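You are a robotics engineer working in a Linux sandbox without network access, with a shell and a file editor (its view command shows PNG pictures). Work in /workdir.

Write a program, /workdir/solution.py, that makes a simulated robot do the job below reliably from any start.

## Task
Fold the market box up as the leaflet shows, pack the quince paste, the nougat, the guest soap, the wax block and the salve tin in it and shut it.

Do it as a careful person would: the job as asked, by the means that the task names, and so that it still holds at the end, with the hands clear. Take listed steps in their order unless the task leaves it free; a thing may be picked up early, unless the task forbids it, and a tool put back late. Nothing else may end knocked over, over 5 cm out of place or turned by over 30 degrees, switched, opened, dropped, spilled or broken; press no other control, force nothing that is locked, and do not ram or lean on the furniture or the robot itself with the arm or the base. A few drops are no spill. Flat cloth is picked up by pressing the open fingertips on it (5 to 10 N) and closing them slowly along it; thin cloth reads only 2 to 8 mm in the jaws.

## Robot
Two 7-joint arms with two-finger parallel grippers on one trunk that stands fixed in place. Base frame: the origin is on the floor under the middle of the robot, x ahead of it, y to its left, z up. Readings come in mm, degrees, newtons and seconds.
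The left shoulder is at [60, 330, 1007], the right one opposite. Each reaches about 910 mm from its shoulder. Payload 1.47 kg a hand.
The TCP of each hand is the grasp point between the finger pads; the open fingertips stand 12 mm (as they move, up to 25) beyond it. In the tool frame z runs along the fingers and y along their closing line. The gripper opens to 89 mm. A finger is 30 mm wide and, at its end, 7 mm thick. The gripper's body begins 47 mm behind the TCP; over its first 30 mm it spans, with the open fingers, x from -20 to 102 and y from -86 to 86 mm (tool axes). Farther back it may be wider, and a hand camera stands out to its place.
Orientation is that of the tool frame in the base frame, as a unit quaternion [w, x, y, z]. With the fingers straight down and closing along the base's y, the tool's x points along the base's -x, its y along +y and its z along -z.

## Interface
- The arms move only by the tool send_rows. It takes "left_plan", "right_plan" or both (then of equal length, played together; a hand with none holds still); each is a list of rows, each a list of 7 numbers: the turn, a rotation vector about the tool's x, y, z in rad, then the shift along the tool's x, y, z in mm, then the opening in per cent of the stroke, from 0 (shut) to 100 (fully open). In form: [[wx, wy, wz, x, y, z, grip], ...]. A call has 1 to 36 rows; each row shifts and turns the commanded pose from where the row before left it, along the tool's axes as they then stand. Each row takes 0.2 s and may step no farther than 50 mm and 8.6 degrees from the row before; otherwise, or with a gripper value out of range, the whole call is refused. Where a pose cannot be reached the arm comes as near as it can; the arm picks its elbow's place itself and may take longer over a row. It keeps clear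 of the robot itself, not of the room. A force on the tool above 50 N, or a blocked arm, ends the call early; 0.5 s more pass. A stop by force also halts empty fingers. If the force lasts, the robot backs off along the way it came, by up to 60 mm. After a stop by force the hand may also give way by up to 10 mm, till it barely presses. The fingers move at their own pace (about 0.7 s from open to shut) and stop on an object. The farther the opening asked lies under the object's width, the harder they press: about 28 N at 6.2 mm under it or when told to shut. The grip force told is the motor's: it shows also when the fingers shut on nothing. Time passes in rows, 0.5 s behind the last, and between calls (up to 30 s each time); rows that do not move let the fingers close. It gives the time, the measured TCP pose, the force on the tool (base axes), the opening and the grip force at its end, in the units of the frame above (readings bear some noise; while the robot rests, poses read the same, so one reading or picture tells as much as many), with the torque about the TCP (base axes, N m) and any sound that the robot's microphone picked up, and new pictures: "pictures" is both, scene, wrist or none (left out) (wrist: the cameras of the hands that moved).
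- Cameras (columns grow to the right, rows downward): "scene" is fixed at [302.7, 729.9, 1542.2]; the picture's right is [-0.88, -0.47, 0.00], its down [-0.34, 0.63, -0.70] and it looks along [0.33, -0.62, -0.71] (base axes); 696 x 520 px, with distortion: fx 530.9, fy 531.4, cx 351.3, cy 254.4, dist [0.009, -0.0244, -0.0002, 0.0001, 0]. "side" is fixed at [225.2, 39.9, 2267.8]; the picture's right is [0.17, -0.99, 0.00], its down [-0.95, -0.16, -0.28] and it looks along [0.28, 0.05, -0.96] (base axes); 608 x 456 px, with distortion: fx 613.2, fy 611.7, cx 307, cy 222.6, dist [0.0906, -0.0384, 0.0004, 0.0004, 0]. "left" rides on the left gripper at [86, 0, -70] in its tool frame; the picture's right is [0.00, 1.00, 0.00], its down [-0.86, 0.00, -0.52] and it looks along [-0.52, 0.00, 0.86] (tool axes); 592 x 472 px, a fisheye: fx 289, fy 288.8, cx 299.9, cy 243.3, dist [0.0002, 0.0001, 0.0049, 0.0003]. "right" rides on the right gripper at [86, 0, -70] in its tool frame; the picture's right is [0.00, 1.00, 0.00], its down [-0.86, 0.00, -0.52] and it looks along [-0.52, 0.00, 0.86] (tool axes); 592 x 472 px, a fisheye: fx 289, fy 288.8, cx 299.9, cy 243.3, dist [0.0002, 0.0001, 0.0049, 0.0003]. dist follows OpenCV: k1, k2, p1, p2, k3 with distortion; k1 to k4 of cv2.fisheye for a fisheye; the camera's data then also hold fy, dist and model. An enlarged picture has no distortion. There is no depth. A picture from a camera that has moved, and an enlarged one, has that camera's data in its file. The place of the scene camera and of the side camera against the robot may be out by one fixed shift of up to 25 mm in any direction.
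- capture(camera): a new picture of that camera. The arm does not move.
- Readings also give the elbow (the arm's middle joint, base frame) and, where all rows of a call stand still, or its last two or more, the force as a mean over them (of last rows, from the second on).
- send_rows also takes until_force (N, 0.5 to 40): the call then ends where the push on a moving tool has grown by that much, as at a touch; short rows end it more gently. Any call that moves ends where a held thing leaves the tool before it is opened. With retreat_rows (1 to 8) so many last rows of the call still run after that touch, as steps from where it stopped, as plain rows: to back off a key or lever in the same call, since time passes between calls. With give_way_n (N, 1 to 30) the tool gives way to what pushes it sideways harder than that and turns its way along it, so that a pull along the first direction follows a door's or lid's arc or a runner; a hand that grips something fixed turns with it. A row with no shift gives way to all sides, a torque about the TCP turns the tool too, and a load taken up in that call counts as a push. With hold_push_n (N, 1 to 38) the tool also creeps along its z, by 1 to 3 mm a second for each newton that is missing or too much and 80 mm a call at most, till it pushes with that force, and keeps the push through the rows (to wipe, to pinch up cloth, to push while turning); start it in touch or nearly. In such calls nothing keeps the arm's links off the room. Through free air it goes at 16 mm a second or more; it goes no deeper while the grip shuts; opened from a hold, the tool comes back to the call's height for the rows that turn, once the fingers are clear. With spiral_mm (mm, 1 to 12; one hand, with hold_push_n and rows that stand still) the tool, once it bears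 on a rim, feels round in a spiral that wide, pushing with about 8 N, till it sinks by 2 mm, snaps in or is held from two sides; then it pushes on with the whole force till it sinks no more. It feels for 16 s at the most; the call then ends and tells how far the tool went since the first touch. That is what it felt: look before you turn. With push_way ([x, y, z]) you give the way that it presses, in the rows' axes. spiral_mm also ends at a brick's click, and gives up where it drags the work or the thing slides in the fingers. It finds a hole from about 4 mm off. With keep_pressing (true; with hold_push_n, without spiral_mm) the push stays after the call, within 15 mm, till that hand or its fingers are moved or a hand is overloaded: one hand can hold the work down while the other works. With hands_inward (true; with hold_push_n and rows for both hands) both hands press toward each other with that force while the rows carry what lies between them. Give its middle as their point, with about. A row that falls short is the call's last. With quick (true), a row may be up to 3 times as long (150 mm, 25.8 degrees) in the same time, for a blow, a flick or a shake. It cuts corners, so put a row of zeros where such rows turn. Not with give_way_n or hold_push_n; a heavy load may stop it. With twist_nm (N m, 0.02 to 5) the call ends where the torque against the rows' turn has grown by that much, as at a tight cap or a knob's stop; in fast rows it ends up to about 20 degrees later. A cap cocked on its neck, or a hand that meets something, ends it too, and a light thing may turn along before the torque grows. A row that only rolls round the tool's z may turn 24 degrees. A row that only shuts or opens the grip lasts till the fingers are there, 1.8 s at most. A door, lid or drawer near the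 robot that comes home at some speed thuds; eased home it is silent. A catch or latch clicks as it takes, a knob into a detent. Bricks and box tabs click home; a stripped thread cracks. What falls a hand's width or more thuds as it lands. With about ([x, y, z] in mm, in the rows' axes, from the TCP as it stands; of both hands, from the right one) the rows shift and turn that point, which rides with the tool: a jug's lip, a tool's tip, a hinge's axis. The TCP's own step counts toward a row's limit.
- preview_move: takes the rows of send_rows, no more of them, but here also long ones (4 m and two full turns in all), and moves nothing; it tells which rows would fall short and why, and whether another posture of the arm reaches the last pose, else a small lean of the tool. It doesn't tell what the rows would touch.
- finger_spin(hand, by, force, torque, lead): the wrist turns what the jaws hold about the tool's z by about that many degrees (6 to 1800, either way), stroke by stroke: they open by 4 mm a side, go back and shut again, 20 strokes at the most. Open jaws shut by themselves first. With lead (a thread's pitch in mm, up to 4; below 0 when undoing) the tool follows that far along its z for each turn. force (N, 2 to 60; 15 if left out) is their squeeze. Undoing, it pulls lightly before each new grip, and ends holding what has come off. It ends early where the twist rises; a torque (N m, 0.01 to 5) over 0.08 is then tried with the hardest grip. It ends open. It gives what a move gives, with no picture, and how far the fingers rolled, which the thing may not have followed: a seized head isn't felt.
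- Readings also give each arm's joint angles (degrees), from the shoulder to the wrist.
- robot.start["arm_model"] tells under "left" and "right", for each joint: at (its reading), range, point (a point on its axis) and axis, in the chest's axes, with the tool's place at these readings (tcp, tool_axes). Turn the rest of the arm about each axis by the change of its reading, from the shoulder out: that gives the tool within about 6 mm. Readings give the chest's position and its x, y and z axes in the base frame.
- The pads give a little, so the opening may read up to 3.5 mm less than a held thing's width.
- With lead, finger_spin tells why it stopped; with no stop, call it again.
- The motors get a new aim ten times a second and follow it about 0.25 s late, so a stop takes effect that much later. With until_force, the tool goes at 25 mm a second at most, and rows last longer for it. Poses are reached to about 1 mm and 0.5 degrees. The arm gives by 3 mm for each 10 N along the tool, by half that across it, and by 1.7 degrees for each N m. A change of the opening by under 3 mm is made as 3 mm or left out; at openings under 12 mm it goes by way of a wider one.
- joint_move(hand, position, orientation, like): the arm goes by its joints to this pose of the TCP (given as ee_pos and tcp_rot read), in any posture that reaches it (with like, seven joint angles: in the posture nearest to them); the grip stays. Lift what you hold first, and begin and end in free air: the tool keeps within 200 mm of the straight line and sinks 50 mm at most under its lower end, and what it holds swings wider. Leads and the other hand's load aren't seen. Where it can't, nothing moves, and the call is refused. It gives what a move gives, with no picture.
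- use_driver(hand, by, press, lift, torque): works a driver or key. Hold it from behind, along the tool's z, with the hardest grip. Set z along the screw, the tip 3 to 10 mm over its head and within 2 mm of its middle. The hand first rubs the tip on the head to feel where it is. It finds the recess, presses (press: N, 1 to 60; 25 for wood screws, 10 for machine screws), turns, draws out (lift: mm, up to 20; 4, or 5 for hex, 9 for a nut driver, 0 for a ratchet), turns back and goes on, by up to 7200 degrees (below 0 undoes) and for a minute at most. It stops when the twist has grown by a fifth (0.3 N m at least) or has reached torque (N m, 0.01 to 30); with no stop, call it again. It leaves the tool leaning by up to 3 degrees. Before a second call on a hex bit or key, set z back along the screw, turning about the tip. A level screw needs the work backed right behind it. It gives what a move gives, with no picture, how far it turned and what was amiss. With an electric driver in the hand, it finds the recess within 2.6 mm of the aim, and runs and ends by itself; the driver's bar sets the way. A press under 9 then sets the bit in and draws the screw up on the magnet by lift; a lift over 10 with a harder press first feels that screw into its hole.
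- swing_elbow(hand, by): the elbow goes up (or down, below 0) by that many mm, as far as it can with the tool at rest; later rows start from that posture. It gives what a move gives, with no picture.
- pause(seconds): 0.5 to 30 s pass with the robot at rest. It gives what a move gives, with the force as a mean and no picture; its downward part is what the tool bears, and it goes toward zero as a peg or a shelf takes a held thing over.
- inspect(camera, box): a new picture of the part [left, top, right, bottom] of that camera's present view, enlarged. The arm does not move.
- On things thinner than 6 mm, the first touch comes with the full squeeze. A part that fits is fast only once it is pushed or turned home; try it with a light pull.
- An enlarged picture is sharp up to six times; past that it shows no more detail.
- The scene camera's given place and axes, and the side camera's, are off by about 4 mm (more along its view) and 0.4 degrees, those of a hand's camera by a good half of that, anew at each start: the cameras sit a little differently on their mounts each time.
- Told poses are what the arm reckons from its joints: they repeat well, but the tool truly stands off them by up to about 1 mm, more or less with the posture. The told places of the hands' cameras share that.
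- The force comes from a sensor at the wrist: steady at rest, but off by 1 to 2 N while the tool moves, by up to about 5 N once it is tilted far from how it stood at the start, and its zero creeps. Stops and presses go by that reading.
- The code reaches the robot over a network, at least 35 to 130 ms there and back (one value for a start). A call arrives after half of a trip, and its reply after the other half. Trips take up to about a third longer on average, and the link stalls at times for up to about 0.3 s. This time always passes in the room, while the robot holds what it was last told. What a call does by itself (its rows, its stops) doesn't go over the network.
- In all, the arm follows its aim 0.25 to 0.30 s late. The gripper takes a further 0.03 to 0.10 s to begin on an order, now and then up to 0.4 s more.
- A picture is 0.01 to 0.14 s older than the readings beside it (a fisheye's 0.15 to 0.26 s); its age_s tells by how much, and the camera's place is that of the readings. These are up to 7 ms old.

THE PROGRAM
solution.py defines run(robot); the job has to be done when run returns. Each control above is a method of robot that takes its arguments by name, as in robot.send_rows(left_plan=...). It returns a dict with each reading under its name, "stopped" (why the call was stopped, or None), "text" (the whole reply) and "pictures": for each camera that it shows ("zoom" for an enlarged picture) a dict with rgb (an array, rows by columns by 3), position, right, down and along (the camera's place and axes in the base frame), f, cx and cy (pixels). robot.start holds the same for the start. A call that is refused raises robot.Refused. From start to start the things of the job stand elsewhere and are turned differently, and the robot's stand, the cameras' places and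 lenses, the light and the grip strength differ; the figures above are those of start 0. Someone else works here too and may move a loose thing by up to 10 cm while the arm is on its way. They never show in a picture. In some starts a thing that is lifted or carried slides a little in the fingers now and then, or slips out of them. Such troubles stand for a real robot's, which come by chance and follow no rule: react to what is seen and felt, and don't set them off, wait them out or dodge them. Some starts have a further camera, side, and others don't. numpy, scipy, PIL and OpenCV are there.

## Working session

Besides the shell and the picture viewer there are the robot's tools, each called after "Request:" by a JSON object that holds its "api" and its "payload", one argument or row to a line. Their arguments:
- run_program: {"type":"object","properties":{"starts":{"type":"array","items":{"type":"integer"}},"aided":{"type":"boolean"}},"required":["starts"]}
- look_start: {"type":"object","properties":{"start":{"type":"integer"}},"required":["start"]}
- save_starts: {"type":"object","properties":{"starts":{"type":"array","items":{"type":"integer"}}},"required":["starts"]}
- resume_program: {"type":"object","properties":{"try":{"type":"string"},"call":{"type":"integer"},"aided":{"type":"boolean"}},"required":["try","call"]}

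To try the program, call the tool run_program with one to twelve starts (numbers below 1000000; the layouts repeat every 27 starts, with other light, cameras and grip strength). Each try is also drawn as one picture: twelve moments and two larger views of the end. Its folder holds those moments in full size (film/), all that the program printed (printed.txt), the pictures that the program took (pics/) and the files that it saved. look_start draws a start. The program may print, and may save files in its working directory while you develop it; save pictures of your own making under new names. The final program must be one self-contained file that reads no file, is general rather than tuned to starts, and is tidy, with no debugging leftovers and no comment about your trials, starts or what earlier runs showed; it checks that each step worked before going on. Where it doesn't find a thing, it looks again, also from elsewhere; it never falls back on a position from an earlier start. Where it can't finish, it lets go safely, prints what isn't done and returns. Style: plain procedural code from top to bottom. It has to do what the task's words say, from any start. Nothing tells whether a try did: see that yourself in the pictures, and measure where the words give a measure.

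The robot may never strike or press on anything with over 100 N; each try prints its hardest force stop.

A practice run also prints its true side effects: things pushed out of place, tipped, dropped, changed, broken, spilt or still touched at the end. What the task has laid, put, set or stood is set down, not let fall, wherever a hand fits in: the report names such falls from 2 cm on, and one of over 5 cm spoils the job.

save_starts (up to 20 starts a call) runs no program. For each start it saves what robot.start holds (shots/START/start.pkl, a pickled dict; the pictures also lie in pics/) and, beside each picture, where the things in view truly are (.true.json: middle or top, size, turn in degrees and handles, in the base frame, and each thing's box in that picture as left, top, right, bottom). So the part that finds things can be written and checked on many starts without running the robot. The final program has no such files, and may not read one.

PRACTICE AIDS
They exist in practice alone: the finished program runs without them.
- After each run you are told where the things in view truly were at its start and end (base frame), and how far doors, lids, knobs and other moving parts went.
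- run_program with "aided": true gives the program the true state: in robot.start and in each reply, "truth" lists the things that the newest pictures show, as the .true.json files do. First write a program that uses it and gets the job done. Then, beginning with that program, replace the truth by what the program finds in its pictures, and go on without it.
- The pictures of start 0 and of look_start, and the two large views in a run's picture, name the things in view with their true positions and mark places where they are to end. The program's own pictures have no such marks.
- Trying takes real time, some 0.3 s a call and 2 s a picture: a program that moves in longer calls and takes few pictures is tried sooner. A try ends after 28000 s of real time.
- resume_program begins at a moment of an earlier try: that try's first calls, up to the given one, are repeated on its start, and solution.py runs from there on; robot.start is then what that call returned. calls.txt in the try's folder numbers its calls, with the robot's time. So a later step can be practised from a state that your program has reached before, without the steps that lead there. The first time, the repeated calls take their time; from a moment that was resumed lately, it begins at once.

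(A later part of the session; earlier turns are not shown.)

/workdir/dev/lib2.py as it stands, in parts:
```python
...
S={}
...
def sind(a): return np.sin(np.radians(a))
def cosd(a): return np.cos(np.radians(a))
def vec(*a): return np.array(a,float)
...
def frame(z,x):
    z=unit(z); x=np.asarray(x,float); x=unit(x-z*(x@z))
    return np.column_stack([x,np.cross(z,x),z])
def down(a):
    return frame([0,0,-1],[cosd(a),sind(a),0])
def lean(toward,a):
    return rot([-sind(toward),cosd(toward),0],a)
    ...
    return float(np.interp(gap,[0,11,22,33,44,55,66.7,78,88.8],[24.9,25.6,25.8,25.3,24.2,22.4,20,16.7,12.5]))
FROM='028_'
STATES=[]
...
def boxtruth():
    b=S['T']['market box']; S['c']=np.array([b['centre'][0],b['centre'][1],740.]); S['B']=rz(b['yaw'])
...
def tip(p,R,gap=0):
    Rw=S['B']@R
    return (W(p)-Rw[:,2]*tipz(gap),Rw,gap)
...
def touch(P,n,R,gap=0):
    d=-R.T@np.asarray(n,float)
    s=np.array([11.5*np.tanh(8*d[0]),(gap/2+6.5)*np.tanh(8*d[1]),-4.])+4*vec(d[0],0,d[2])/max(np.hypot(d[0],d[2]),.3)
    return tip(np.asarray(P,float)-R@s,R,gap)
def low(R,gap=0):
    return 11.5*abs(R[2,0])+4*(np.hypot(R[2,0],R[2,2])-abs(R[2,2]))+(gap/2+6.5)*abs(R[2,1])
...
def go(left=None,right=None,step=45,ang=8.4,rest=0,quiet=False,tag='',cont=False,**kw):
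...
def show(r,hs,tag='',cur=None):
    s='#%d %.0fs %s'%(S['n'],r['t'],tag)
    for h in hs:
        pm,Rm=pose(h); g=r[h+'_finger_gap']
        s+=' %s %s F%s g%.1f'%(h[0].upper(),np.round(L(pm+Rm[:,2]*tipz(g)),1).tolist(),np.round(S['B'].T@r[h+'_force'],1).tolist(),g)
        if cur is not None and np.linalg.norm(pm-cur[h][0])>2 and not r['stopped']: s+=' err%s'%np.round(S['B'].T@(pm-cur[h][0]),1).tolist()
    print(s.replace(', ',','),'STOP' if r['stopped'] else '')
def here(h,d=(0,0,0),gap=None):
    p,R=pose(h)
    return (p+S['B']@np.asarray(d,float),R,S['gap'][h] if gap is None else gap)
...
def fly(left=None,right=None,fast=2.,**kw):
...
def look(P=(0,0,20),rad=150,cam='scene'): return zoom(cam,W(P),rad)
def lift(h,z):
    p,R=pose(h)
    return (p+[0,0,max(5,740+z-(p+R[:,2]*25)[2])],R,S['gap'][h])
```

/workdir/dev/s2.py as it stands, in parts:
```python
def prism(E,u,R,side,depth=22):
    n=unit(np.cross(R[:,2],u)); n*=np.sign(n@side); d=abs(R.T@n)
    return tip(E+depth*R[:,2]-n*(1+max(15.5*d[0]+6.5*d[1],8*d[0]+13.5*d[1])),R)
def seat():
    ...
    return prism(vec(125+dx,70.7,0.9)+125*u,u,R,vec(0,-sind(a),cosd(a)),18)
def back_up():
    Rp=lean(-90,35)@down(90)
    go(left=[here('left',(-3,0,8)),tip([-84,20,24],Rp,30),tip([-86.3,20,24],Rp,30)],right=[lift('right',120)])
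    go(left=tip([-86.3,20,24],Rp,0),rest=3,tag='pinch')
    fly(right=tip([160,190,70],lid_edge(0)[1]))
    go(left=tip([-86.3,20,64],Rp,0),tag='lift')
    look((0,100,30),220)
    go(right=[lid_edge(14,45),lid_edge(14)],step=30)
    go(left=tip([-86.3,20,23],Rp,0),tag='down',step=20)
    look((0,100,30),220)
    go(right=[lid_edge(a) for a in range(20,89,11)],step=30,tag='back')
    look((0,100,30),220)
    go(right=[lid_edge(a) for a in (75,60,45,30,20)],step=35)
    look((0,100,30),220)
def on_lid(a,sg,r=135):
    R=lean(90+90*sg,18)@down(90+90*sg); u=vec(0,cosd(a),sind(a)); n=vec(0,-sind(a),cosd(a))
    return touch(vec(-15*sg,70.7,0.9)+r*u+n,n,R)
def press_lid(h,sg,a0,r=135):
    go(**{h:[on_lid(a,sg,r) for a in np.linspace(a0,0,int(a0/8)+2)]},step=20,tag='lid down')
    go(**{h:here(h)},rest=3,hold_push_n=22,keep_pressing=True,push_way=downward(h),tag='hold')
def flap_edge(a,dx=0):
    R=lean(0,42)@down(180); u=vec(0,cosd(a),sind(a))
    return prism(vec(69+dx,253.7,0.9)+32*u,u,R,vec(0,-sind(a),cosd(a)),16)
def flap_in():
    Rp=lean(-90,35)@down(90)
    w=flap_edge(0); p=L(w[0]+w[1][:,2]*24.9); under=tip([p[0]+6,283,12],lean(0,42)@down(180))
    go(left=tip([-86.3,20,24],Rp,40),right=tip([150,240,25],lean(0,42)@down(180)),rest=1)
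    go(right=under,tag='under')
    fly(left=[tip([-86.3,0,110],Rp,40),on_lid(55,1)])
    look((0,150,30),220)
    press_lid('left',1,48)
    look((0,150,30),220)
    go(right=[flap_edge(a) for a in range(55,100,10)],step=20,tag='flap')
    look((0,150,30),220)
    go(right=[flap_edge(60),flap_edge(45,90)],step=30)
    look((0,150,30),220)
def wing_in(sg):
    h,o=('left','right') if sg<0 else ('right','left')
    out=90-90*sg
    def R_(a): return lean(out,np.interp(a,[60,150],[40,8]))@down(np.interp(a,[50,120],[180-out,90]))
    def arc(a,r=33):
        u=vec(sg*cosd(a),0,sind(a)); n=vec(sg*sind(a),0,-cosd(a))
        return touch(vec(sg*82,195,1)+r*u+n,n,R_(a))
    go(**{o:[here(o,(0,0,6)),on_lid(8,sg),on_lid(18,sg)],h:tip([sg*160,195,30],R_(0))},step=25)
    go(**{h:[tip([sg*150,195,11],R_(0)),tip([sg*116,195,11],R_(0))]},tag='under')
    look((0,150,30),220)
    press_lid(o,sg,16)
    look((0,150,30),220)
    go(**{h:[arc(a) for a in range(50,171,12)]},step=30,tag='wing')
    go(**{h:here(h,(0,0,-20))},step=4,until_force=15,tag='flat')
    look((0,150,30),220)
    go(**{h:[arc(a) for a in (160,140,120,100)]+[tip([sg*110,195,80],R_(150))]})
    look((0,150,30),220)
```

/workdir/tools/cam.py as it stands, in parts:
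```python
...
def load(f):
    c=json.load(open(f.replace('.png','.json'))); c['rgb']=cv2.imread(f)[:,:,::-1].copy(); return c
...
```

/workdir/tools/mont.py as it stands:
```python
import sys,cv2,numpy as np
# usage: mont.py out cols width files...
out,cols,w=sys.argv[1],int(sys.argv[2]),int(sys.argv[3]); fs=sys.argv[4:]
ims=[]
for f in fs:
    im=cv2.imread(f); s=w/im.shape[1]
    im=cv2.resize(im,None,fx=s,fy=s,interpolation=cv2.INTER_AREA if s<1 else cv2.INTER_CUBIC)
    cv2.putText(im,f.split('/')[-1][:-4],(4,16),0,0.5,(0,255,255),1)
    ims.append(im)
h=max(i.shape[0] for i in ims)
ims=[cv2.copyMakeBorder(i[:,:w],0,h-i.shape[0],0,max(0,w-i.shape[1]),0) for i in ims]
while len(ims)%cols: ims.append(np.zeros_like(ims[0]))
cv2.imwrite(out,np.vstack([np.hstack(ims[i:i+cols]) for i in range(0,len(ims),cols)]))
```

```bash
cd /workdir; python3 - <<'E'
import pickle,numpy as np
s=pickle.load(open('shots/0/start.pkl','rb'))
m=s['arm_model']
for h in m:
    print(h, m[h] if not isinstance(m[h],dict) else {k:v for k,v in m[h].items()})
    break
st=pickle.load(open('runs/030_start0/states.pkl','rb'))
for x in st[-14:]: print(x['n'],x['r']['right_joint angles'],x['r']['right_ee_pos'],x['r']['right_elbow'])
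E
python3 tools/mont.py view/a.png 3 520 $(ls runs/030_start0/pics/*zoom*.png | tail -5)
```

```text
left {'at': [39.92, -12.19, -13.35, 118.69, -2.89, 73.11, -152.24], 'range': [[-175.0, 175.0], [-116.0, 118.0], [-175.0, 175.0], [-3.0, 181.0], [-175.0, 175.0], [-95.0, 178.0], [-175.0, 175.0]], 'point': [[60.0, 330.0, 0.0], [60.0, 330.0, 0.0], [12.6, 369.7, 286.4], [58.6, 346.9, 297.2], [370.6, 187.6, 272.3], [370.6, 187.6, 272.3], [438.0, 152.1, 175.4]], 'axis': [[0.0, 0.0, -1.0], [0.6417, 0.767, 0.0], [0.1619, -0.1354, -0.9775], [0.4513, 0.891, -0.0487], [-0.8476, 0.4451, 0.289], [0.4648, 0.8854, -0.0004], [-0.0012, 0.0011, 1.0]], 'slides': [False, False, False, False, False, False, False], 'tcp': [438.2, 152.0, 25.6], 'tool_axes': [[-1.0, -0.0012, -0.0012], [-0.0011, 1.0, -0.0011], [0.0012, -0.0011, -1.0]]}
57 [64.5, -8.9, -16.7, 145.0, -5.8, 31.5, 142.9] [346.5, -13.8, 884.4] [74.8, -333.1, 1304.0]
58 [64.5, -8.9, -16.8, 145.0, -5.8, 31.5, 142.9] [346.6, -13.6, 884.4] [74.8, -333.1, 1304.0]
59 [59.8, 28.0, -44.4, 120.2, -98.6, -1.0, 126.6] [595.8, -123.0, 829.4] [178.0, -201.1, 1248.1]
60 [60.0, 27.9, -44.6, 120.4, -97.9, -0.9, 125.9] [595.7, -122.9, 829.9] [177.0, -201.1, 1248.1]
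61 [60.0, 27.9, -44.6, 120.4, -97.9, -0.9, 125.9] [595.7, -122.9, 829.9] [177.0, -201.1, 1248.1]
62 [-4.0, 74.7, 20.5, 46.0, -153.8, -61.1, 79.1] [619.1, -109.2, 768.2] [355.9, -332.0, 1036.8]
63 [-3.5, 74.9, 20.2, 45.3, -153.9, -61.5, 79.6] [619.0, -108.5, 768.5] [356.1, -330.0, 1035.9]
64 [-3.5, 74.9, 20.2, 45.3, -153.9, -61.5, 79.6] [619.0, -108.5, 768.5] [356.1, -330.0, 1035.9]
65 [-13.1, 40.7, 25.3, 93.7, -144.9, -48.1, 73.1] [518.0, -94.1, 866.0] [286.0, -360.0, 1198.1]
66 [-13.1, 40.7, 25.3, 93.7, -144.9, -48.1, 73.1] [518.0, -94.1, 866.0] [286.0, -360.0, 1198.1]
67 [-1.4, 71.9, 13.7, 48.6, -146.5, -61.8, 76.9] [616.2, -104.5, 777.2] [355.1, -324.8, 1050.1]
68 [-1.4, 71.9, 13.7, 48.6, -146.5, -61.8, 76.9] [616.2, -104.5, 777.2] [355.1, -324.8, 1050.1]
69 [2.0, 84.1, 9.6, 23.6, -145.8, -72.7, 83.2] [631.9, -113.9, 779.1] [356.1, -311.1, 986.1]
70 [2.0, 84.1, 9.6, 23.6, -145.8, -72.7, 83.2] [631.9, -113.9, 779.1] [356.1, -311.1, 986.1]
```

View /workdir/view/a.png

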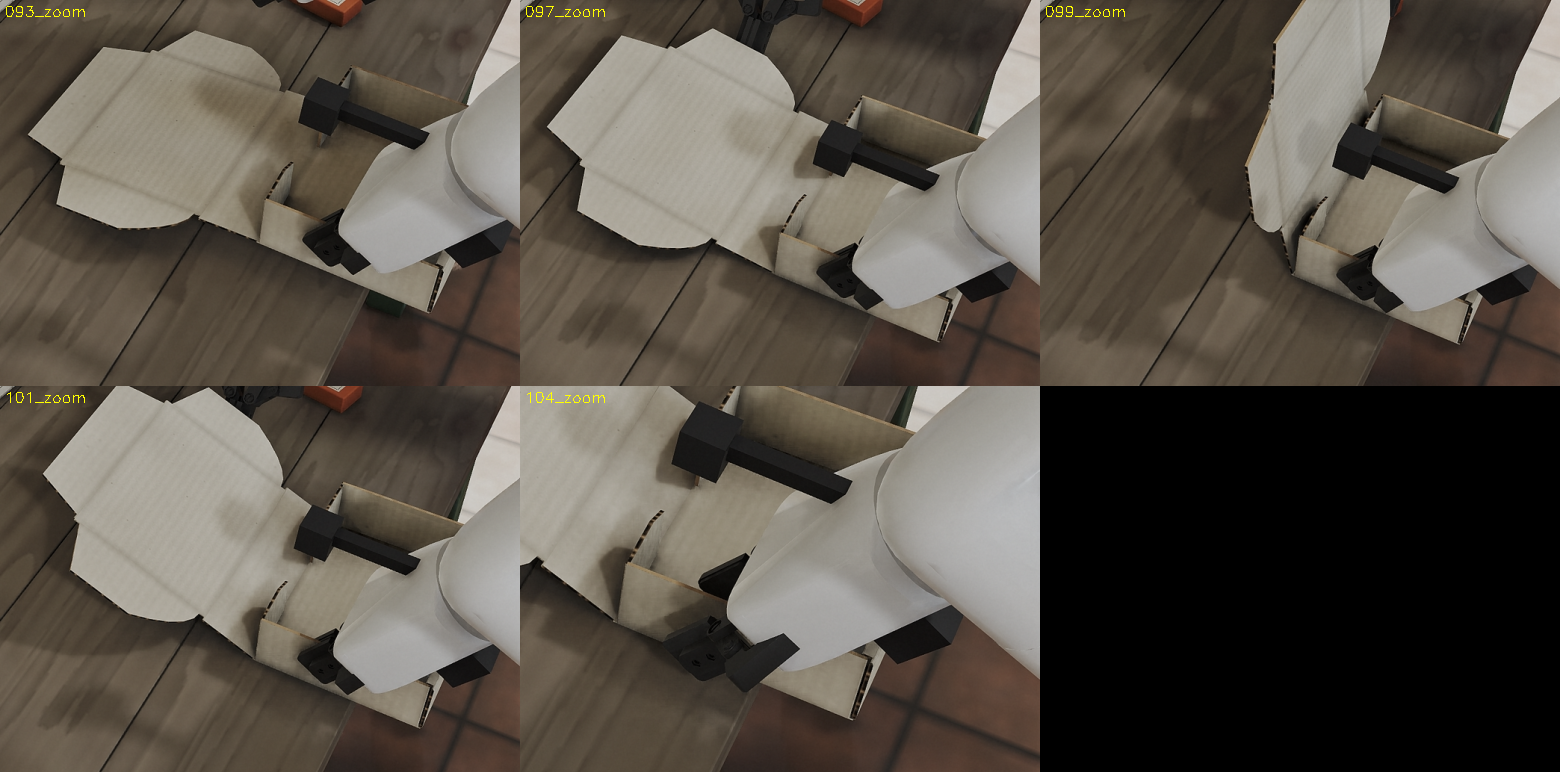

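```bash
cd /workdir; cat > tools/kin.py <<'E'
import pickle,numpy as np
from scipy.spatial.transform import Rotation as Rot
M=pickle.load(open('/workdir/shots/0/start.pkl','rb'))['arm_model']
def rod(a,t):
    K=np.array([[0,-a[2],a[1]],[a[2],0,-a[0]],[-a[1],a[0],0]]); return np.eye(3)+np.sin(t)*K+(1-np.cos(t))*K@K
def fk(h,q,chest=np.array([0,0,1007.])):
    m=M[h]; R=np.eye(3); t=chest.copy(); P=[]; A=[]
    for i in range(7):
        a=np.array(m['axis'][i]); p=np.array(m['point'][i]); P.append(R@p+t); A.append(R@a)
        Q=rod(a/np.linalg.norm(a),np.radians(q[i]-m['at'][i])); t=t+R@(p-Q@p); R=R@Q
    return R@np.array(m['tcp'])+t,R@np.array(m['tool_axes']).T,np.array(P),np.array(A)
E
python3 - <<'E'
import sys; sys.path.insert(0,'/workdir/tools')
from kin import *
np.set_printoptions(precision=2,suppress=True,linewidth=150)
st=pickle.load(open('/workdir/runs/030_start0/states.pkl','rb'))
for x in st[-14:]:
    if x['n'] in (57,59,62,65):
        q=x['r']['right_joint angles']; p,R,P,A=fk('right',q); w=x['r']['right_tcp_rot']
        print(x['n'],q,p,x['r']['right_ee_pos'],R[:,2],Rot.from_quat(w[1:]+w[:1]).as_matrix()[:,2],'wrist',P[4],'fore',-A[4],'J7pt',P[6])
print(M['right']['range'],M['right']['axis'])
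E
```

```text
57 [64.5, -8.9, -16.7, 145.0, -5.8, 31.5, 142.9] [346.22 -13.72 884.11] [346.5, -13.8, 884.4] [ 0.15  0.15 -0.98] [ 0.15  0.15 -0.98] wrist [ 264.54 -109.67 1109.55] fore [-0.44 -0.53  0.72] J7pt [ 324.08  -36.16 1030.55]
59 [59.8, 28.0, -44.4, 120.2, -98.6, -1.0, 126.6] [ 595.79 -122.41  829.42] [595.8, -123.0, 829.4] [ 0.67 -0.02 -0.74] [ 0.67 -0.02 -0.74] wrist [ 461.64 -178.85 1042.78] fore [-0.68  0.04  0.73] J7pt [ 495.23 -119.02  940.41]
62 [-4.0, 74.7, 20.5, 46.0, -153.8, -61.1, 79.1] [ 619.2  -109.55  768.17] [619.1, -109.2, 768.2] [ 0.01  0.68 -0.74] [ 0.01  0.68 -0.74] wrist [ 690.92 -288.08  940.49] fore [-0.86 -0.19  0.47] J7pt [ 617.55 -210.84  878.53]
65 [-13.1, 40.7, 25.3, 93.7, -144.9, -48.1, 73.1] [518.66 -94.31 866.41] [518.0, -94.1, 866.0] [ 0.02  0.67 -0.74] [ 0.02  0.67 -0.74] wrist [ 586.44 -277.27 1035.66] fore [-0.72 -0.27  0.64] J7pt [ 515.87 -194.45  977.79]
[[-175.0, 175.0], [-116.0, 118.0], [-175.0, 175.0], [-3.0, 181.0], [-175.0, 175.0], [-95.0, 178.0], [-175.0, 175.0]] [[0.0, 0.0, 1.0], [0.4524, 0.8918, 0.0], [0.119, -0.0603, 0.9911], [0.6685, 0.7429, -0.035], [0.7064, -0.649, -0.2825], [0.6766, 0.7363, 0.0002], [0.0017, -0.0013, -1.0]]
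```

```bash
cd /workdir; python3 - <<'E'
s=open('dev/s2.py').read()
s=s.replace("""    return tip(E+depth*R[:,2]-n*(1+max(15.5*d[0]+6.5*d[1],8*d[0]+13.5*d[1])),R)""","""    P=E+depth*R[:,2]-n*(1+max(15.5*d[0]+6.5*d[1],8*d[0]+13.5*d[1]))
    return tip(P+R[:,2]*max(0,floor+low(R)-P[2])/R[2,2],R)""").replace("def prism(E,u,R,side,depth=22):","def prism(E,u,R,side,depth=22,floor=2.5):")
a=s.index('def back_up'); b=s.index('    go(left=tip([-86.3,20,64]')
s=s[:a]+'''def back_up():
    Rp=down(-90)
    go(left=[here('left',(-3,0,8)),lift('left',65)])
    fly(left=tip([-86.3,0,65],Rp,30),right=[lift('right',120),tip([190,190,70],lean(0,42)@down(180))])
    go(left=tip([-86.3,0,24],Rp,30))
    go(left=tip([-86.3,0,24],Rp,0),rest=3,tag='pinch')
'''+s[b:]
s=s.replace("[-86.3,20,","[-86.3,0,").replace("    Rp=lean(-90,35)@down(90)\n","    Rp=down(-90)\n")
s=s.replace("range(20,89,11)","range(20,98,11)").replace("(75,60,45,30,20)","(80,65,50,35,20)")
open('dev/s2.py','w').write(s)
s=open('dev/lib2.py').read()
s=s.replace("""        if cur is not None and""","""        if r[h+'_joint angles'][5]<12: s+=' J6=%.0f'%r[h+'_joint angles'][5]
        if cur is not None and""")
s=s.replace("FROM='028_'","FROM='030_'")
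open('dev/lib2.py','w').write(s)
E
cat > dev/m.py <<'E'
def main():
    boxtruth()
    back_up(); flap_in(); wing_in(1)
E
cat dev/lib2.py dev/s1.py dev/s2.py dev/m.py > solution.py
```

```text
(no output)
```

Request:
{"api": "resume_program", "payload": {
  "try": "030_start0",
  "call": 64,
  "aided": true
}}

```text
start 0: the program ran to its end; ended at 138 s after 36 calls; force stops 0; side effects: market box lid is still touched; picture: runs/031_start0/film.png
truly, at the start (base frame, mm): market box middle [598.0, 13.0, 741.0], turned -31.0 degrees; quince paste middle [572.0, -224.0, 750.0], turned 167.0 degrees; market box inside top [599.0, 14.0, 742.0], turned -31.0 degrees; nougat middle [752.0, -178.0, 750.0], turned -158.0 degrees; guest soap middle [674.0, -334.0, 750.0], turned 112.0 degrees; wax block middle [673.0, 368.0, 750.0], turned 31.0 degrees; salve tin middle [662.0, 502.0, 750.0], turned 63.0 degrees; market box left side middle [503.0, 71.0, 741.0], turned to -0.0 degrees (shut 90.0, open 0.0); market box left back ear middle [553.0, 152.0, 741.0], turned to 0.0 degrees (shut 90.0, open 0.0); market box left front ear middle [452.0, -12.0, 741.0], turned to -0.0 degrees (shut 90.0, open 0.0); market box left lid wing middle [611.0, 229.0, 741.0], turned to 0.0 degrees (shut 90.0, open 0.0); market box back wall middle [648.0, 95.0, 741.0], turned to -0.0 degrees (shut 90.0, open 0.0); market box front wall middle [548.0, -69.0, 741.0], turned to -0.0 degrees (shut 90.0, open 0.0); market box lid middle [696.0, 173.0, 741.0], turned to 0.0 degrees (shut 90.0, open 0.0); market box wall top middle [533.0, -93.0, 741.0], turned to -0.0 degrees (shut 90.0, open 0.0); market box inner wall middle [519.0, -117.0, 741.0], turned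 to -0.0 degrees (shut 90.0, open 0.0)
truly, at the end (base frame, mm): market box middle [433.0, 39.0, 773.0], turned -91.0 degrees; quince paste middle [572.0, -224.0, 750.0], turned 167.0 degrees; market box inside top [434.0, 39.0, 774.0], turned -91.0 degrees; nougat middle [752.0, -178.0, 750.0], turned -158.0 degrees; guest soap middle [674.0, -334.0, 750.0], turned 112.0 degrees; wax block middle [673.0, 368.0, 750.0], turned 31.0 degrees; salve tin middle [662.0, 502.0, 750.0], turned 63.0 degrees; market box lid middle [612.0, 36.0, 741.0], turned to 0.0 degrees (shut 90.0, open 0.0); market box lid flap middle [700.0, 35.0, 741.0], turned to 0.2 degrees (shut 90.0, open 0.0); market box left lid wing middle [617.0, 138.0, 741.0], turned to 0.1 degrees (shut 90.0, open 0.0); market box right lid wing middle [614.0, -65.0, 741.0], turned to 0.2 degrees (shut 90.0, open 0.0); market box back wall middle [521.0, 38.0, 741.0], turned to 26.9 degrees (shut 90.0, open 0.0); market box left back ear middle [506.0, 96.0, 764.0], turned to 87.8 degrees (shut 90.0, open 0.0); market box right back ear middle [504.0, -21.0, 765.0], turned to 89.3 degrees (shut 90.0, open 0.0); market box right side middle [443.0, -48.0, 796.0], turned to 88.9 degrees (shut 90.0, open 0.0); market box left side middle [446.0, 125.0, 796.0], turned to 91.4 degrees (shut 90.0, open 0.0)
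truly, parts that move: market box left side turns from 90 (shut) to 0 (open) degrees: -0 at the start, -0 to 91.5 on the way, 91.4 at the end; market box left back ear turns from 90 (shut) to 0 (open) degrees: 0 at the start, 0 to 89.5 on the way, 87.8 at the end; market box left front ear turns from 90 (shut) to 0 (open) degrees: -0 at the start, -0 to 89.6 on the way, 89.6 at the end; market box left lid wing turns from 90 (shut) to 0 (open) degrees: 0 at the start, 0 to 0.1 on the way, 0.1 at the end; market box back wall turns from 90 (shut) to 0 (open) degrees: -0 at the start, -2 to 87.1 on the way, 26.9 at the end; market box front wall turns from 90 (shut) to 0 (open) degrees: -0 at the start, -0 to 89.5 on the way, 89.5 at the end; market box lid turns from 90 (shut) to 0 (open) degrees: 0 at the start, -0.7 to 3.6 on the way, 0 at the end; market box wall top turns from 90 (shut) to 0 (open) degrees: -0 at the start, -0 to 84.5 on the way, 84.5 at the end
ed at 55 0.0
    (again from row 3)
#57 91s  L [-66.6,25.9,66.1] F[-0.1,0.1,-0.2] g44.9 
#58 95s  L [-86.4,0.5,64.5] F[-0.0,0.2,0.3] g29.7 R [190.1,189.8,70.2] F[0.2,-0.2,-0.1] g0.0 
#59 96s  L [-86.4,-0.5,24.3] F[0.2,-0.1,0.1] g29.7 
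#60 98s pinch L [-85.5,0.1,23.9] F[0.4,0.5,0.0] g2.3 
#61 98s lift L [-86.6,-0.1,64.0] F[0.1,0.3,-0.4] g2.3 
    box [425.0, 39.0, 780.0] -91.0 tilt 1 ls=90 lbe=88 lfe=90 bw=-2 fw=90 wt=84 iw=95 rfe=90
#63 101s  R [130.9,195.2,11.7] F[0.1,0.0,-0.3] g0.0 
#64 102s down L [-86.2,0.2,23.5] F[-0.8,-0.2,2.5] g2.3 
    box [426.0, 38.0, 743.0] -91.0 tilt 1 ls=90 lbe=88 lfe=90 bw=7 fw=90 l=4 wt=84 iw=95 rlw=2
#66 104s back R [114.6,72.9,114.6] F[6.3,0.6,0.5] g0.0 err[3.7,1.8,1.1] 
    box [426.0, 40.0, 747.0] -91.0 tilt 4 ls=92 lbe=90 lfe=90 bw=87 fw=90 wt=84 iw=95 rlw=7
#68 107s  R [119.3,189.1,17.4] F[0.1,-0.1,-0.4] g0.0 err[-6.3,-3.1,-1.5] 
    box [425.0, 39.0, 744.0] -91.0 tilt 2 ls=92 lbe=88 lfe=90 bw=30 fw=90 wt=84 iw=95 rlw=1
#70 108s  L [-86.3,-0.1,23.5] F[0.2,0.3,0.2] g40.0 R [150.9,240.7,24.7] F[0.1,-0.1,-0.1] g0.0 
#71 109s under R [106.2,282.7,11.8] F[0.3,0.0,0.1] g0.0 
#72 114s  L [-5.2,141.6,115.4] F[0.7,-0.4,0.1] g0.0 
    box [425.0, 39.0, 741.0] -91.0 tilt 0 ls=92 lbe=88 bw=29 rs=89 rbe=90 rlw=1
#74 116s lid down L [-3.5,206.3,6.0] F[0.6,0.0,0.8] g0.0 
#75 118s hold L [-2.8,207.0,5.7] F[-3.6,-9.7,21.4] g0.0 
    box [433.0, 39.0, 773.0] -91.0 tilt 27 ls=92 lbe=88 bw=27 rs=89 rbe=89 rlw=1
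#77 120s flap R [57.5,267.6,21.6] F[0.2,-0.2,-0.7] g0.0 
    box [433.0, 39.0, 773.0] -91.0 tilt 27 ls=92 lbe=88 bw=27 rs=89 rbe=89 rlw=1
#79 122s  R [165.8,285.9,11.7] F[-0.2,-0.3,-0.2] g0.0 
    box [433.0, 39.0, 773.0] -91.0 tilt 27 ls=92 lbe=88 bw=27 rs=89 rbe=89 rlw=1
#81 124s  L [-3.4,190.4,32.8] F[0.4,-0.3,0.5] g0.0 err[-0.3,-1.7,-14.4] R [160.8,195.3,29.1] F[0.2,0.0,-0.5] g0.0 
#82 126s under R [115.8,195.3,11.5] F[0.2,0.0,-0.6] g0.0 
    box [432.0, 39.0, 773.0] -91.0 tilt 27 ls=92 lbe=88 bw=27 rs=89 rbe=89
#84 127s lid down L [-2.8,206.3,6.2] F[0.7,0.2,0.9] g0.0 
#85 129s hold L [-2.2,207.6,5.4] F[-3.4,-10.6,22.1] g0.0 
    box [432.0, 39.0, 773.0] -91.0 tilt 27 ls=92 lbe=88 bw=27 rs=89 rbe=89
#87 133s wing R [51.6,195.4,7.5] F[1.2,-0.3,-0.4] g0.0 
#88 134s flat R [51.2,195.8,1.9] F[0.1,0.3,1.2] g0.0 STOP
    box [433.0, 39.0, 773.0] -91.0 tilt 27 ls=92 lbe=88 bw=27 rs=89 rbe=89
#90 138s  R [110.0,195.7,78.5] F[0.1,0.0,-0.2] g0.0 
    box [433.0, 39.0, 773.0] -91.0 tilt 27 ls=91 lbe=88 bw=27 rs=89 rbe=89
wall 190 sim 138
```

```bash
cd /workdir; python3 - <<'E'
s=open('dev/s2.py').read()
a=s.index('def flap_edge'); b=s.index('def wing_in')
s=s[:a]+'''def flap_fork(a,f,gap,x=54):
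    v=vec(0,cosd(a+f),sind(a+f))
    return tip(vec(x,70.7+183*cosd(a),0.9+183*sind(a))+22*v,frame([-1,0,0],v),gap)
def flap_in():
    go(right=here('right',(45,0,30)))
    go(right=flap_fork(30,0,50,150),tag='side on')
    print(S['r']['right_joint angles'])
    go(right=[flap_fork(30,0,50),flap_fork(34,0,20),flap_fork(38,0,5)],rest=2,tag='fork')
    look((0,150,60),220)
    go(right=[flap_fork(38,f,5) for f in range(8,100,8)],tag='twist')
    print(S['r']['right_joint angles'])
    look((0,150,60),220)
    go(right=[flap_fork(34,70,20),flap_fork(30,50,40),flap_fork(30,50,40,150)],tag='out')
    look((0,150,60),220)
def on_tray(a,sg):
    R=lean(90+90*sg,18)@down(90+90*sg); u=vec(0,-cosd(a),sind(a)); n=vec(0,sind(a),cosd(a))
    return touch(vec(-15*sg,70.7,0.9)+65*u+n,n,R)
'''+s[b:]
a=s.index("    go(**{o:[here(o,(0,0,6))"); b=s.index("    go(**{h:[arc(a) for a in range(50")
s=s[:a]+'''    if sg>0:
        go(left=here('left',gap=40),right=tip([165,185,45],R_(0)),rest=1)
        fly(left=[lift('left',110),on_lid(50,1)])
    else:
        go(left=[here('left',(0,0,40)),tip([-165,185,75],R_(0))])
        go(right=[lift('right',110),tip([15,30,110],on_tray(0,sg)[1].T@on_tray(0,sg)[1]@lean(0,18)@down(0))]+[on_tray(a,sg) for a in (40,30,20,10,2)],tag='tray')
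    go(**{h:[tip([sg*155,195,12],R_(0)),tip([sg*108,195,12],R_(0))]},tag='under')
    look((0,150,30),220)
    if sg<0: go(right=[here('right',(0,0,75)),on_lid(50,sg)])
    press_lid(o,sg,40)
    look((0,150,30),220)
'''+s[b:]
open('dev/s2.py','w').write(s)
E
cat > dev/m.py <<'E'
def main():
    flap_in(); wing_in(1); wing_in(-1)
E
sed -i "s/^FROM=.*/FROM='031_'/" dev/lib2.py; cat dev/lib2.py dev/s1.py dev/s2.py dev/m.py > solution.py; sed -n 76,80p runs/031_start0/calls.txt
```

```text
76 104.6 s inspect
77 107.2 s send_rows
78 107.3 s inspect
79 108.5 s send_rows
80 109.4 s send_rows
```

Request:
{"api": "resume_program", "payload": {
  "try": "031_start0",
  "call": 78,
  "aided": true
}}

```text
start 0: the program ran to its end; ended at 165 s after 33 calls; force stops 0; side effects: market box lid is still touched; picture: runs/032_start0/film.png
truly, at the start (base frame, mm): market box middle [598.0, 13.0, 741.0], turned -31.0 degrees; quince paste middle [572.0, -224.0, 750.0], turned 167.0 degrees; market box inside top [599.0, 14.0, 742.0], turned -31.0 degrees; nougat middle [752.0, -178.0, 750.0], turned -158.0 degrees; guest soap middle [674.0, -334.0, 750.0], turned 112.0 degrees; wax block middle [673.0, 368.0, 750.0], turned 31.0 degrees; salve tin middle [662.0, 502.0, 750.0], turned 63.0 degrees; market box left side middle [503.0, 71.0, 741.0], turned to -0.0 degrees (shut 90.0, open 0.0); market box left back ear middle [553.0, 152.0, 741.0], turned to 0.0 degrees (shut 90.0, open 0.0); market box left front ear middle [452.0, -12.0, 741.0], turned to -0.0 degrees (shut 90.0, open 0.0); market box left lid wing middle [611.0, 229.0, 741.0], turned to 0.0 degrees (shut 90.0, open 0.0); market box back wall middle [648.0, 95.0, 741.0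], turned to -0.0 degrees (shut 90.0, open 0.0); market box front wall middle [548.0, -69.0, 741.0], turned to -0.0 degrees (shut 90.0, open 0.0); market box lid middle [696.0, 173.0, 741.0], turned to 0.0 degrees (shut 90.0, open 0.0); market box wall top middle [533.0, -93.0, 741.0], turned to -0.0 degrees (shut 90.0, open 0.0); market box inner wall middle [519.0, -117.0, 741.0], turned to -0.0 degrees (shut 90.0, open 0.0)
truly, at the end (base frame, mm): market box middle [438.0, 49.0, 773.0], turned -94.0 degrees; quince paste middle [572.0, -224.0, 750.0], turned 167.0 degrees; market box inside top [440.0, 49.0, 774.0], turned -94.0 degrees; nougat middle [752.0, -178.0, 750.0], turned -158.0 degrees; guest soap middle [674.0, -334.0, 750.0], turned 112.0 degrees; wax block middle [673.0, 368.0, 750.0], turned 31.0 degrees; salve tin middle [662.0, 502.0, 750.0], turned 63.0 degrees; market box lid middle [618.0, 38.0, 741.0], turned to 0.0 degrees (shut 90.0, open 0.0); market box lid flap middle [699.0, 33.0, 756.0], turned to 44.3 degrees (shut 90.0, open 0.0); market box right lid wing middle [616.0, -43.0, 760.0], turned to 92.7 degrees (shut 90.0, open 0.0); market box left lid wing middle [626.0, 119.0, 760.0], turned to 92.2 degrees (shut 90.0, open 0.0); market box back wall middle [527.0, 44.0, 741.0], turned to 26.7 degrees (shut 90.0, open 0.0); market box right back ear middle [507.0, -14.0, 765.0], turned to 89.1 degrees (shut 90.0, open 0.0); market box left back ear middle [515.0, 103.0, 765.0], turned to 87.5 degrees (shut 90.0, open 0.0); market box left side middle [455.0, 135.0, 796.0], turned to 89.8 degrees (shut 90.0, open 0.0); market box right side middle [444.0, -38.0, 796.0], turned to 88.9 degrees (shut 90.0, open 0.0)
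truly, parts that move: market box left side turns from 90 (shut) to 0 (open) degrees: -0 at the start, -0 to 91.5 on the way, 89.8 at the end; market box left back ear turns from 90 (shut) to 0 (open) degrees: 0 at the start, 0 to 89.5 on the way, 87.5 at the end; market box left front ear turns from 90 (shut) to 0 (open) degrees: -0 at the start, -0 to 89.6 on the way, 89.6 at the end; market box left lid wing turns from 90 (shut) to 0 (open) degrees: 0 at the start, 0 to 172 on the way, 92.2 at the end; market box back wall turns from 90 (shut) to 0 (open) degrees: -0 at the start, -2 to 87.1 on the way, 26.7 at the end; market box front wall turns from 90 (shut) to 0 (open) degrees: -0 at the start, -0 to 89.5 on the way, 89.5 at the end; market box lid turns from 90 (shut) to 0 (open) degrees: 0 at the start, -0.7 to 3.6 on the way, 0 at the end; market box wall top turns from 90 (shut) to 0 (open) degrees: -0 at the start, -0 to 84.5 on the way, 84.5 at the end
side on R [150.3,249.0,103.2] F[0.0,-0.6,-0.1] g49.9 
[2.6, 60.6, -12.4, 79.2, 94.8, 99.8, -78.9]
#72 113s fork R [53.6,232.3,126.9] F[0.3,-0.5,-0.5] g4.4 
    box [425.0, 39.0, 744.0] -91.0 tilt 2 ls=92 lbe=88 lfe=90 fw=90 wt=84 iw=95 rlw=1
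#74 116s twist R [54.0,199.3,130.1] F[0.8,-0.1,0.4] g4.4 
[47.2, 68.5, -57.6, 99.4, 136.2, 121.2, -174.5]
    box [425.0, 39.0, 741.0] -91.0 tilt 0 ls=90 lbe=88 lfe=90 fw=90 l=3 wt=84 iw=95 rlw=1 lf=92
#76 119s out R [150.1,232.6,113.4] F[0.0,-0.5,-0.3] g40.0 
    box [424.0, 38.0, 741.0] -91.0 tilt 0 ls=90 lbe=88 lfe=90 bw=31 fw=90 wt=84 iw=95 rfe=90 rlw=1
#78 121s  L [-86.0,-0.3,22.7] F[0.1,0.2,-0.2] g40.0 R [164.7,185.5,44.6] F[-0.1,-0.1,-0.3] g0.0 
#79 126s  L [-4.2,150.6,109.2] F[0.2,-0.3,0.2] g0.0 
#80 127s under R [108.4,194.5,12.2] F[0.2,0.1,-0.2] g0.0 
    box [424.0, 38.0, 741.0] -91.0 tilt 0 ls=90 lbe=88 bw=31 rs=89 rbe=90 rlw=1 lf=45
#82 129s lid down L [-2.2,207.8,11.9] F[0.6,-2.2,8.8] g0.0 err[0.7,1.9,6.2] 
#83 130s hold L [-2.1,209.0,5.5] F[-0.3,-3.9,16.3] g0.0 err[0.2,1.0,-6.4] 
    box [438.0, 53.0, 773.0] -97.0 tilt 26 ls=90 lbe=88 llw=2 bw=26 rs=89 rbe=89 rlw=64 lf=44
#85 134s wing R [51.3,195.6,10.2] F[4.3,-0.2,1.8] g0.0 err[0.1,0.6,2.7] 
#86 136s flat R [50.5,195.7,6.4] F[1.9,0.7,1.8] g0.0 STOP
    box [438.0, 53.0, 773.0] -96.0 tilt 26 ls=90 lbe=88 llw=2 bw=26 rs=89 rbe=89 rlw=172 lf=44
#88 139s  R [109.6,194.6,79.5] F[0.2,0.0,-0.4] g0.0 
    box [438.0, 53.0, 773.0] -96.0 tilt 26 ls=90 lbe=88 llw=2 bw=26 rs=89 rbe=89 rlw=93 lf=44
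#90 144s  L [-166.7,182.1,60.0] F[0.7,-0.5,0.2] g0.0 err[-1.7,-2.7,-15.0] 
#91 148s tray R [4.4,7.3,7.3] F[0.3,0.1,-0.4] g0.0 
#92 150s under L [-107.7,195.1,11.5] F[0.7,-0.5,-0.1] g0.0 
    box [430.0, 54.0, 741.0] -97.0 tilt 0 lbe=88 llw=1 bw=29 fw=90 wt=84 iw=95 rfe=90 rs=89 rbe=89
#94 152s  R [2.7,150.1,107.7] F[-0.4,-0.0,-0.4] g0.0 
#95 154s lid down R [2.8,206.5,12.1] F[-0.8,-2.5,8.5] g0.0 err[-0.1,0.7,6.5] 
#96 155s hold R [2.9,207.9,5.7] F[-0.3,-5.0,16.3] g0.0 err[0.1,1.3,-6.4] 
    box [438.0, 49.0, 773.0] -94.0 tilt 27 ls=90 lbe=88 llw=62 bw=27 rs=89 rbe=89 rlw=93 lf=44
#98 159s wing L [-51.0,195.8,11.6] F[-3.3,-0.3,2.2] g0.0 err[0.2,0.8,4.1] 
#99 161s flat L [-49.8,195.4,6.6] F[-1.1,1.1,1.6] g0.0 STOP
    box [438.0, 49.0, 773.0] -94.0 tilt 27 ls=90 lbe=88 llw=172 bw=27 rs=89 rbe=89 rlw=93 lf=44
#101 164s  L [-109.4,195.4,79.6] F[0.4,0.2,-0.1] g0.0 
    box [438.0, 49.0, 773.0] -94.0 tilt 27 ls=90 lbe=88 llw=92 bw=27 rs=89 rbe=89 rlw=93 lf=44
wall 208 sim 164
```

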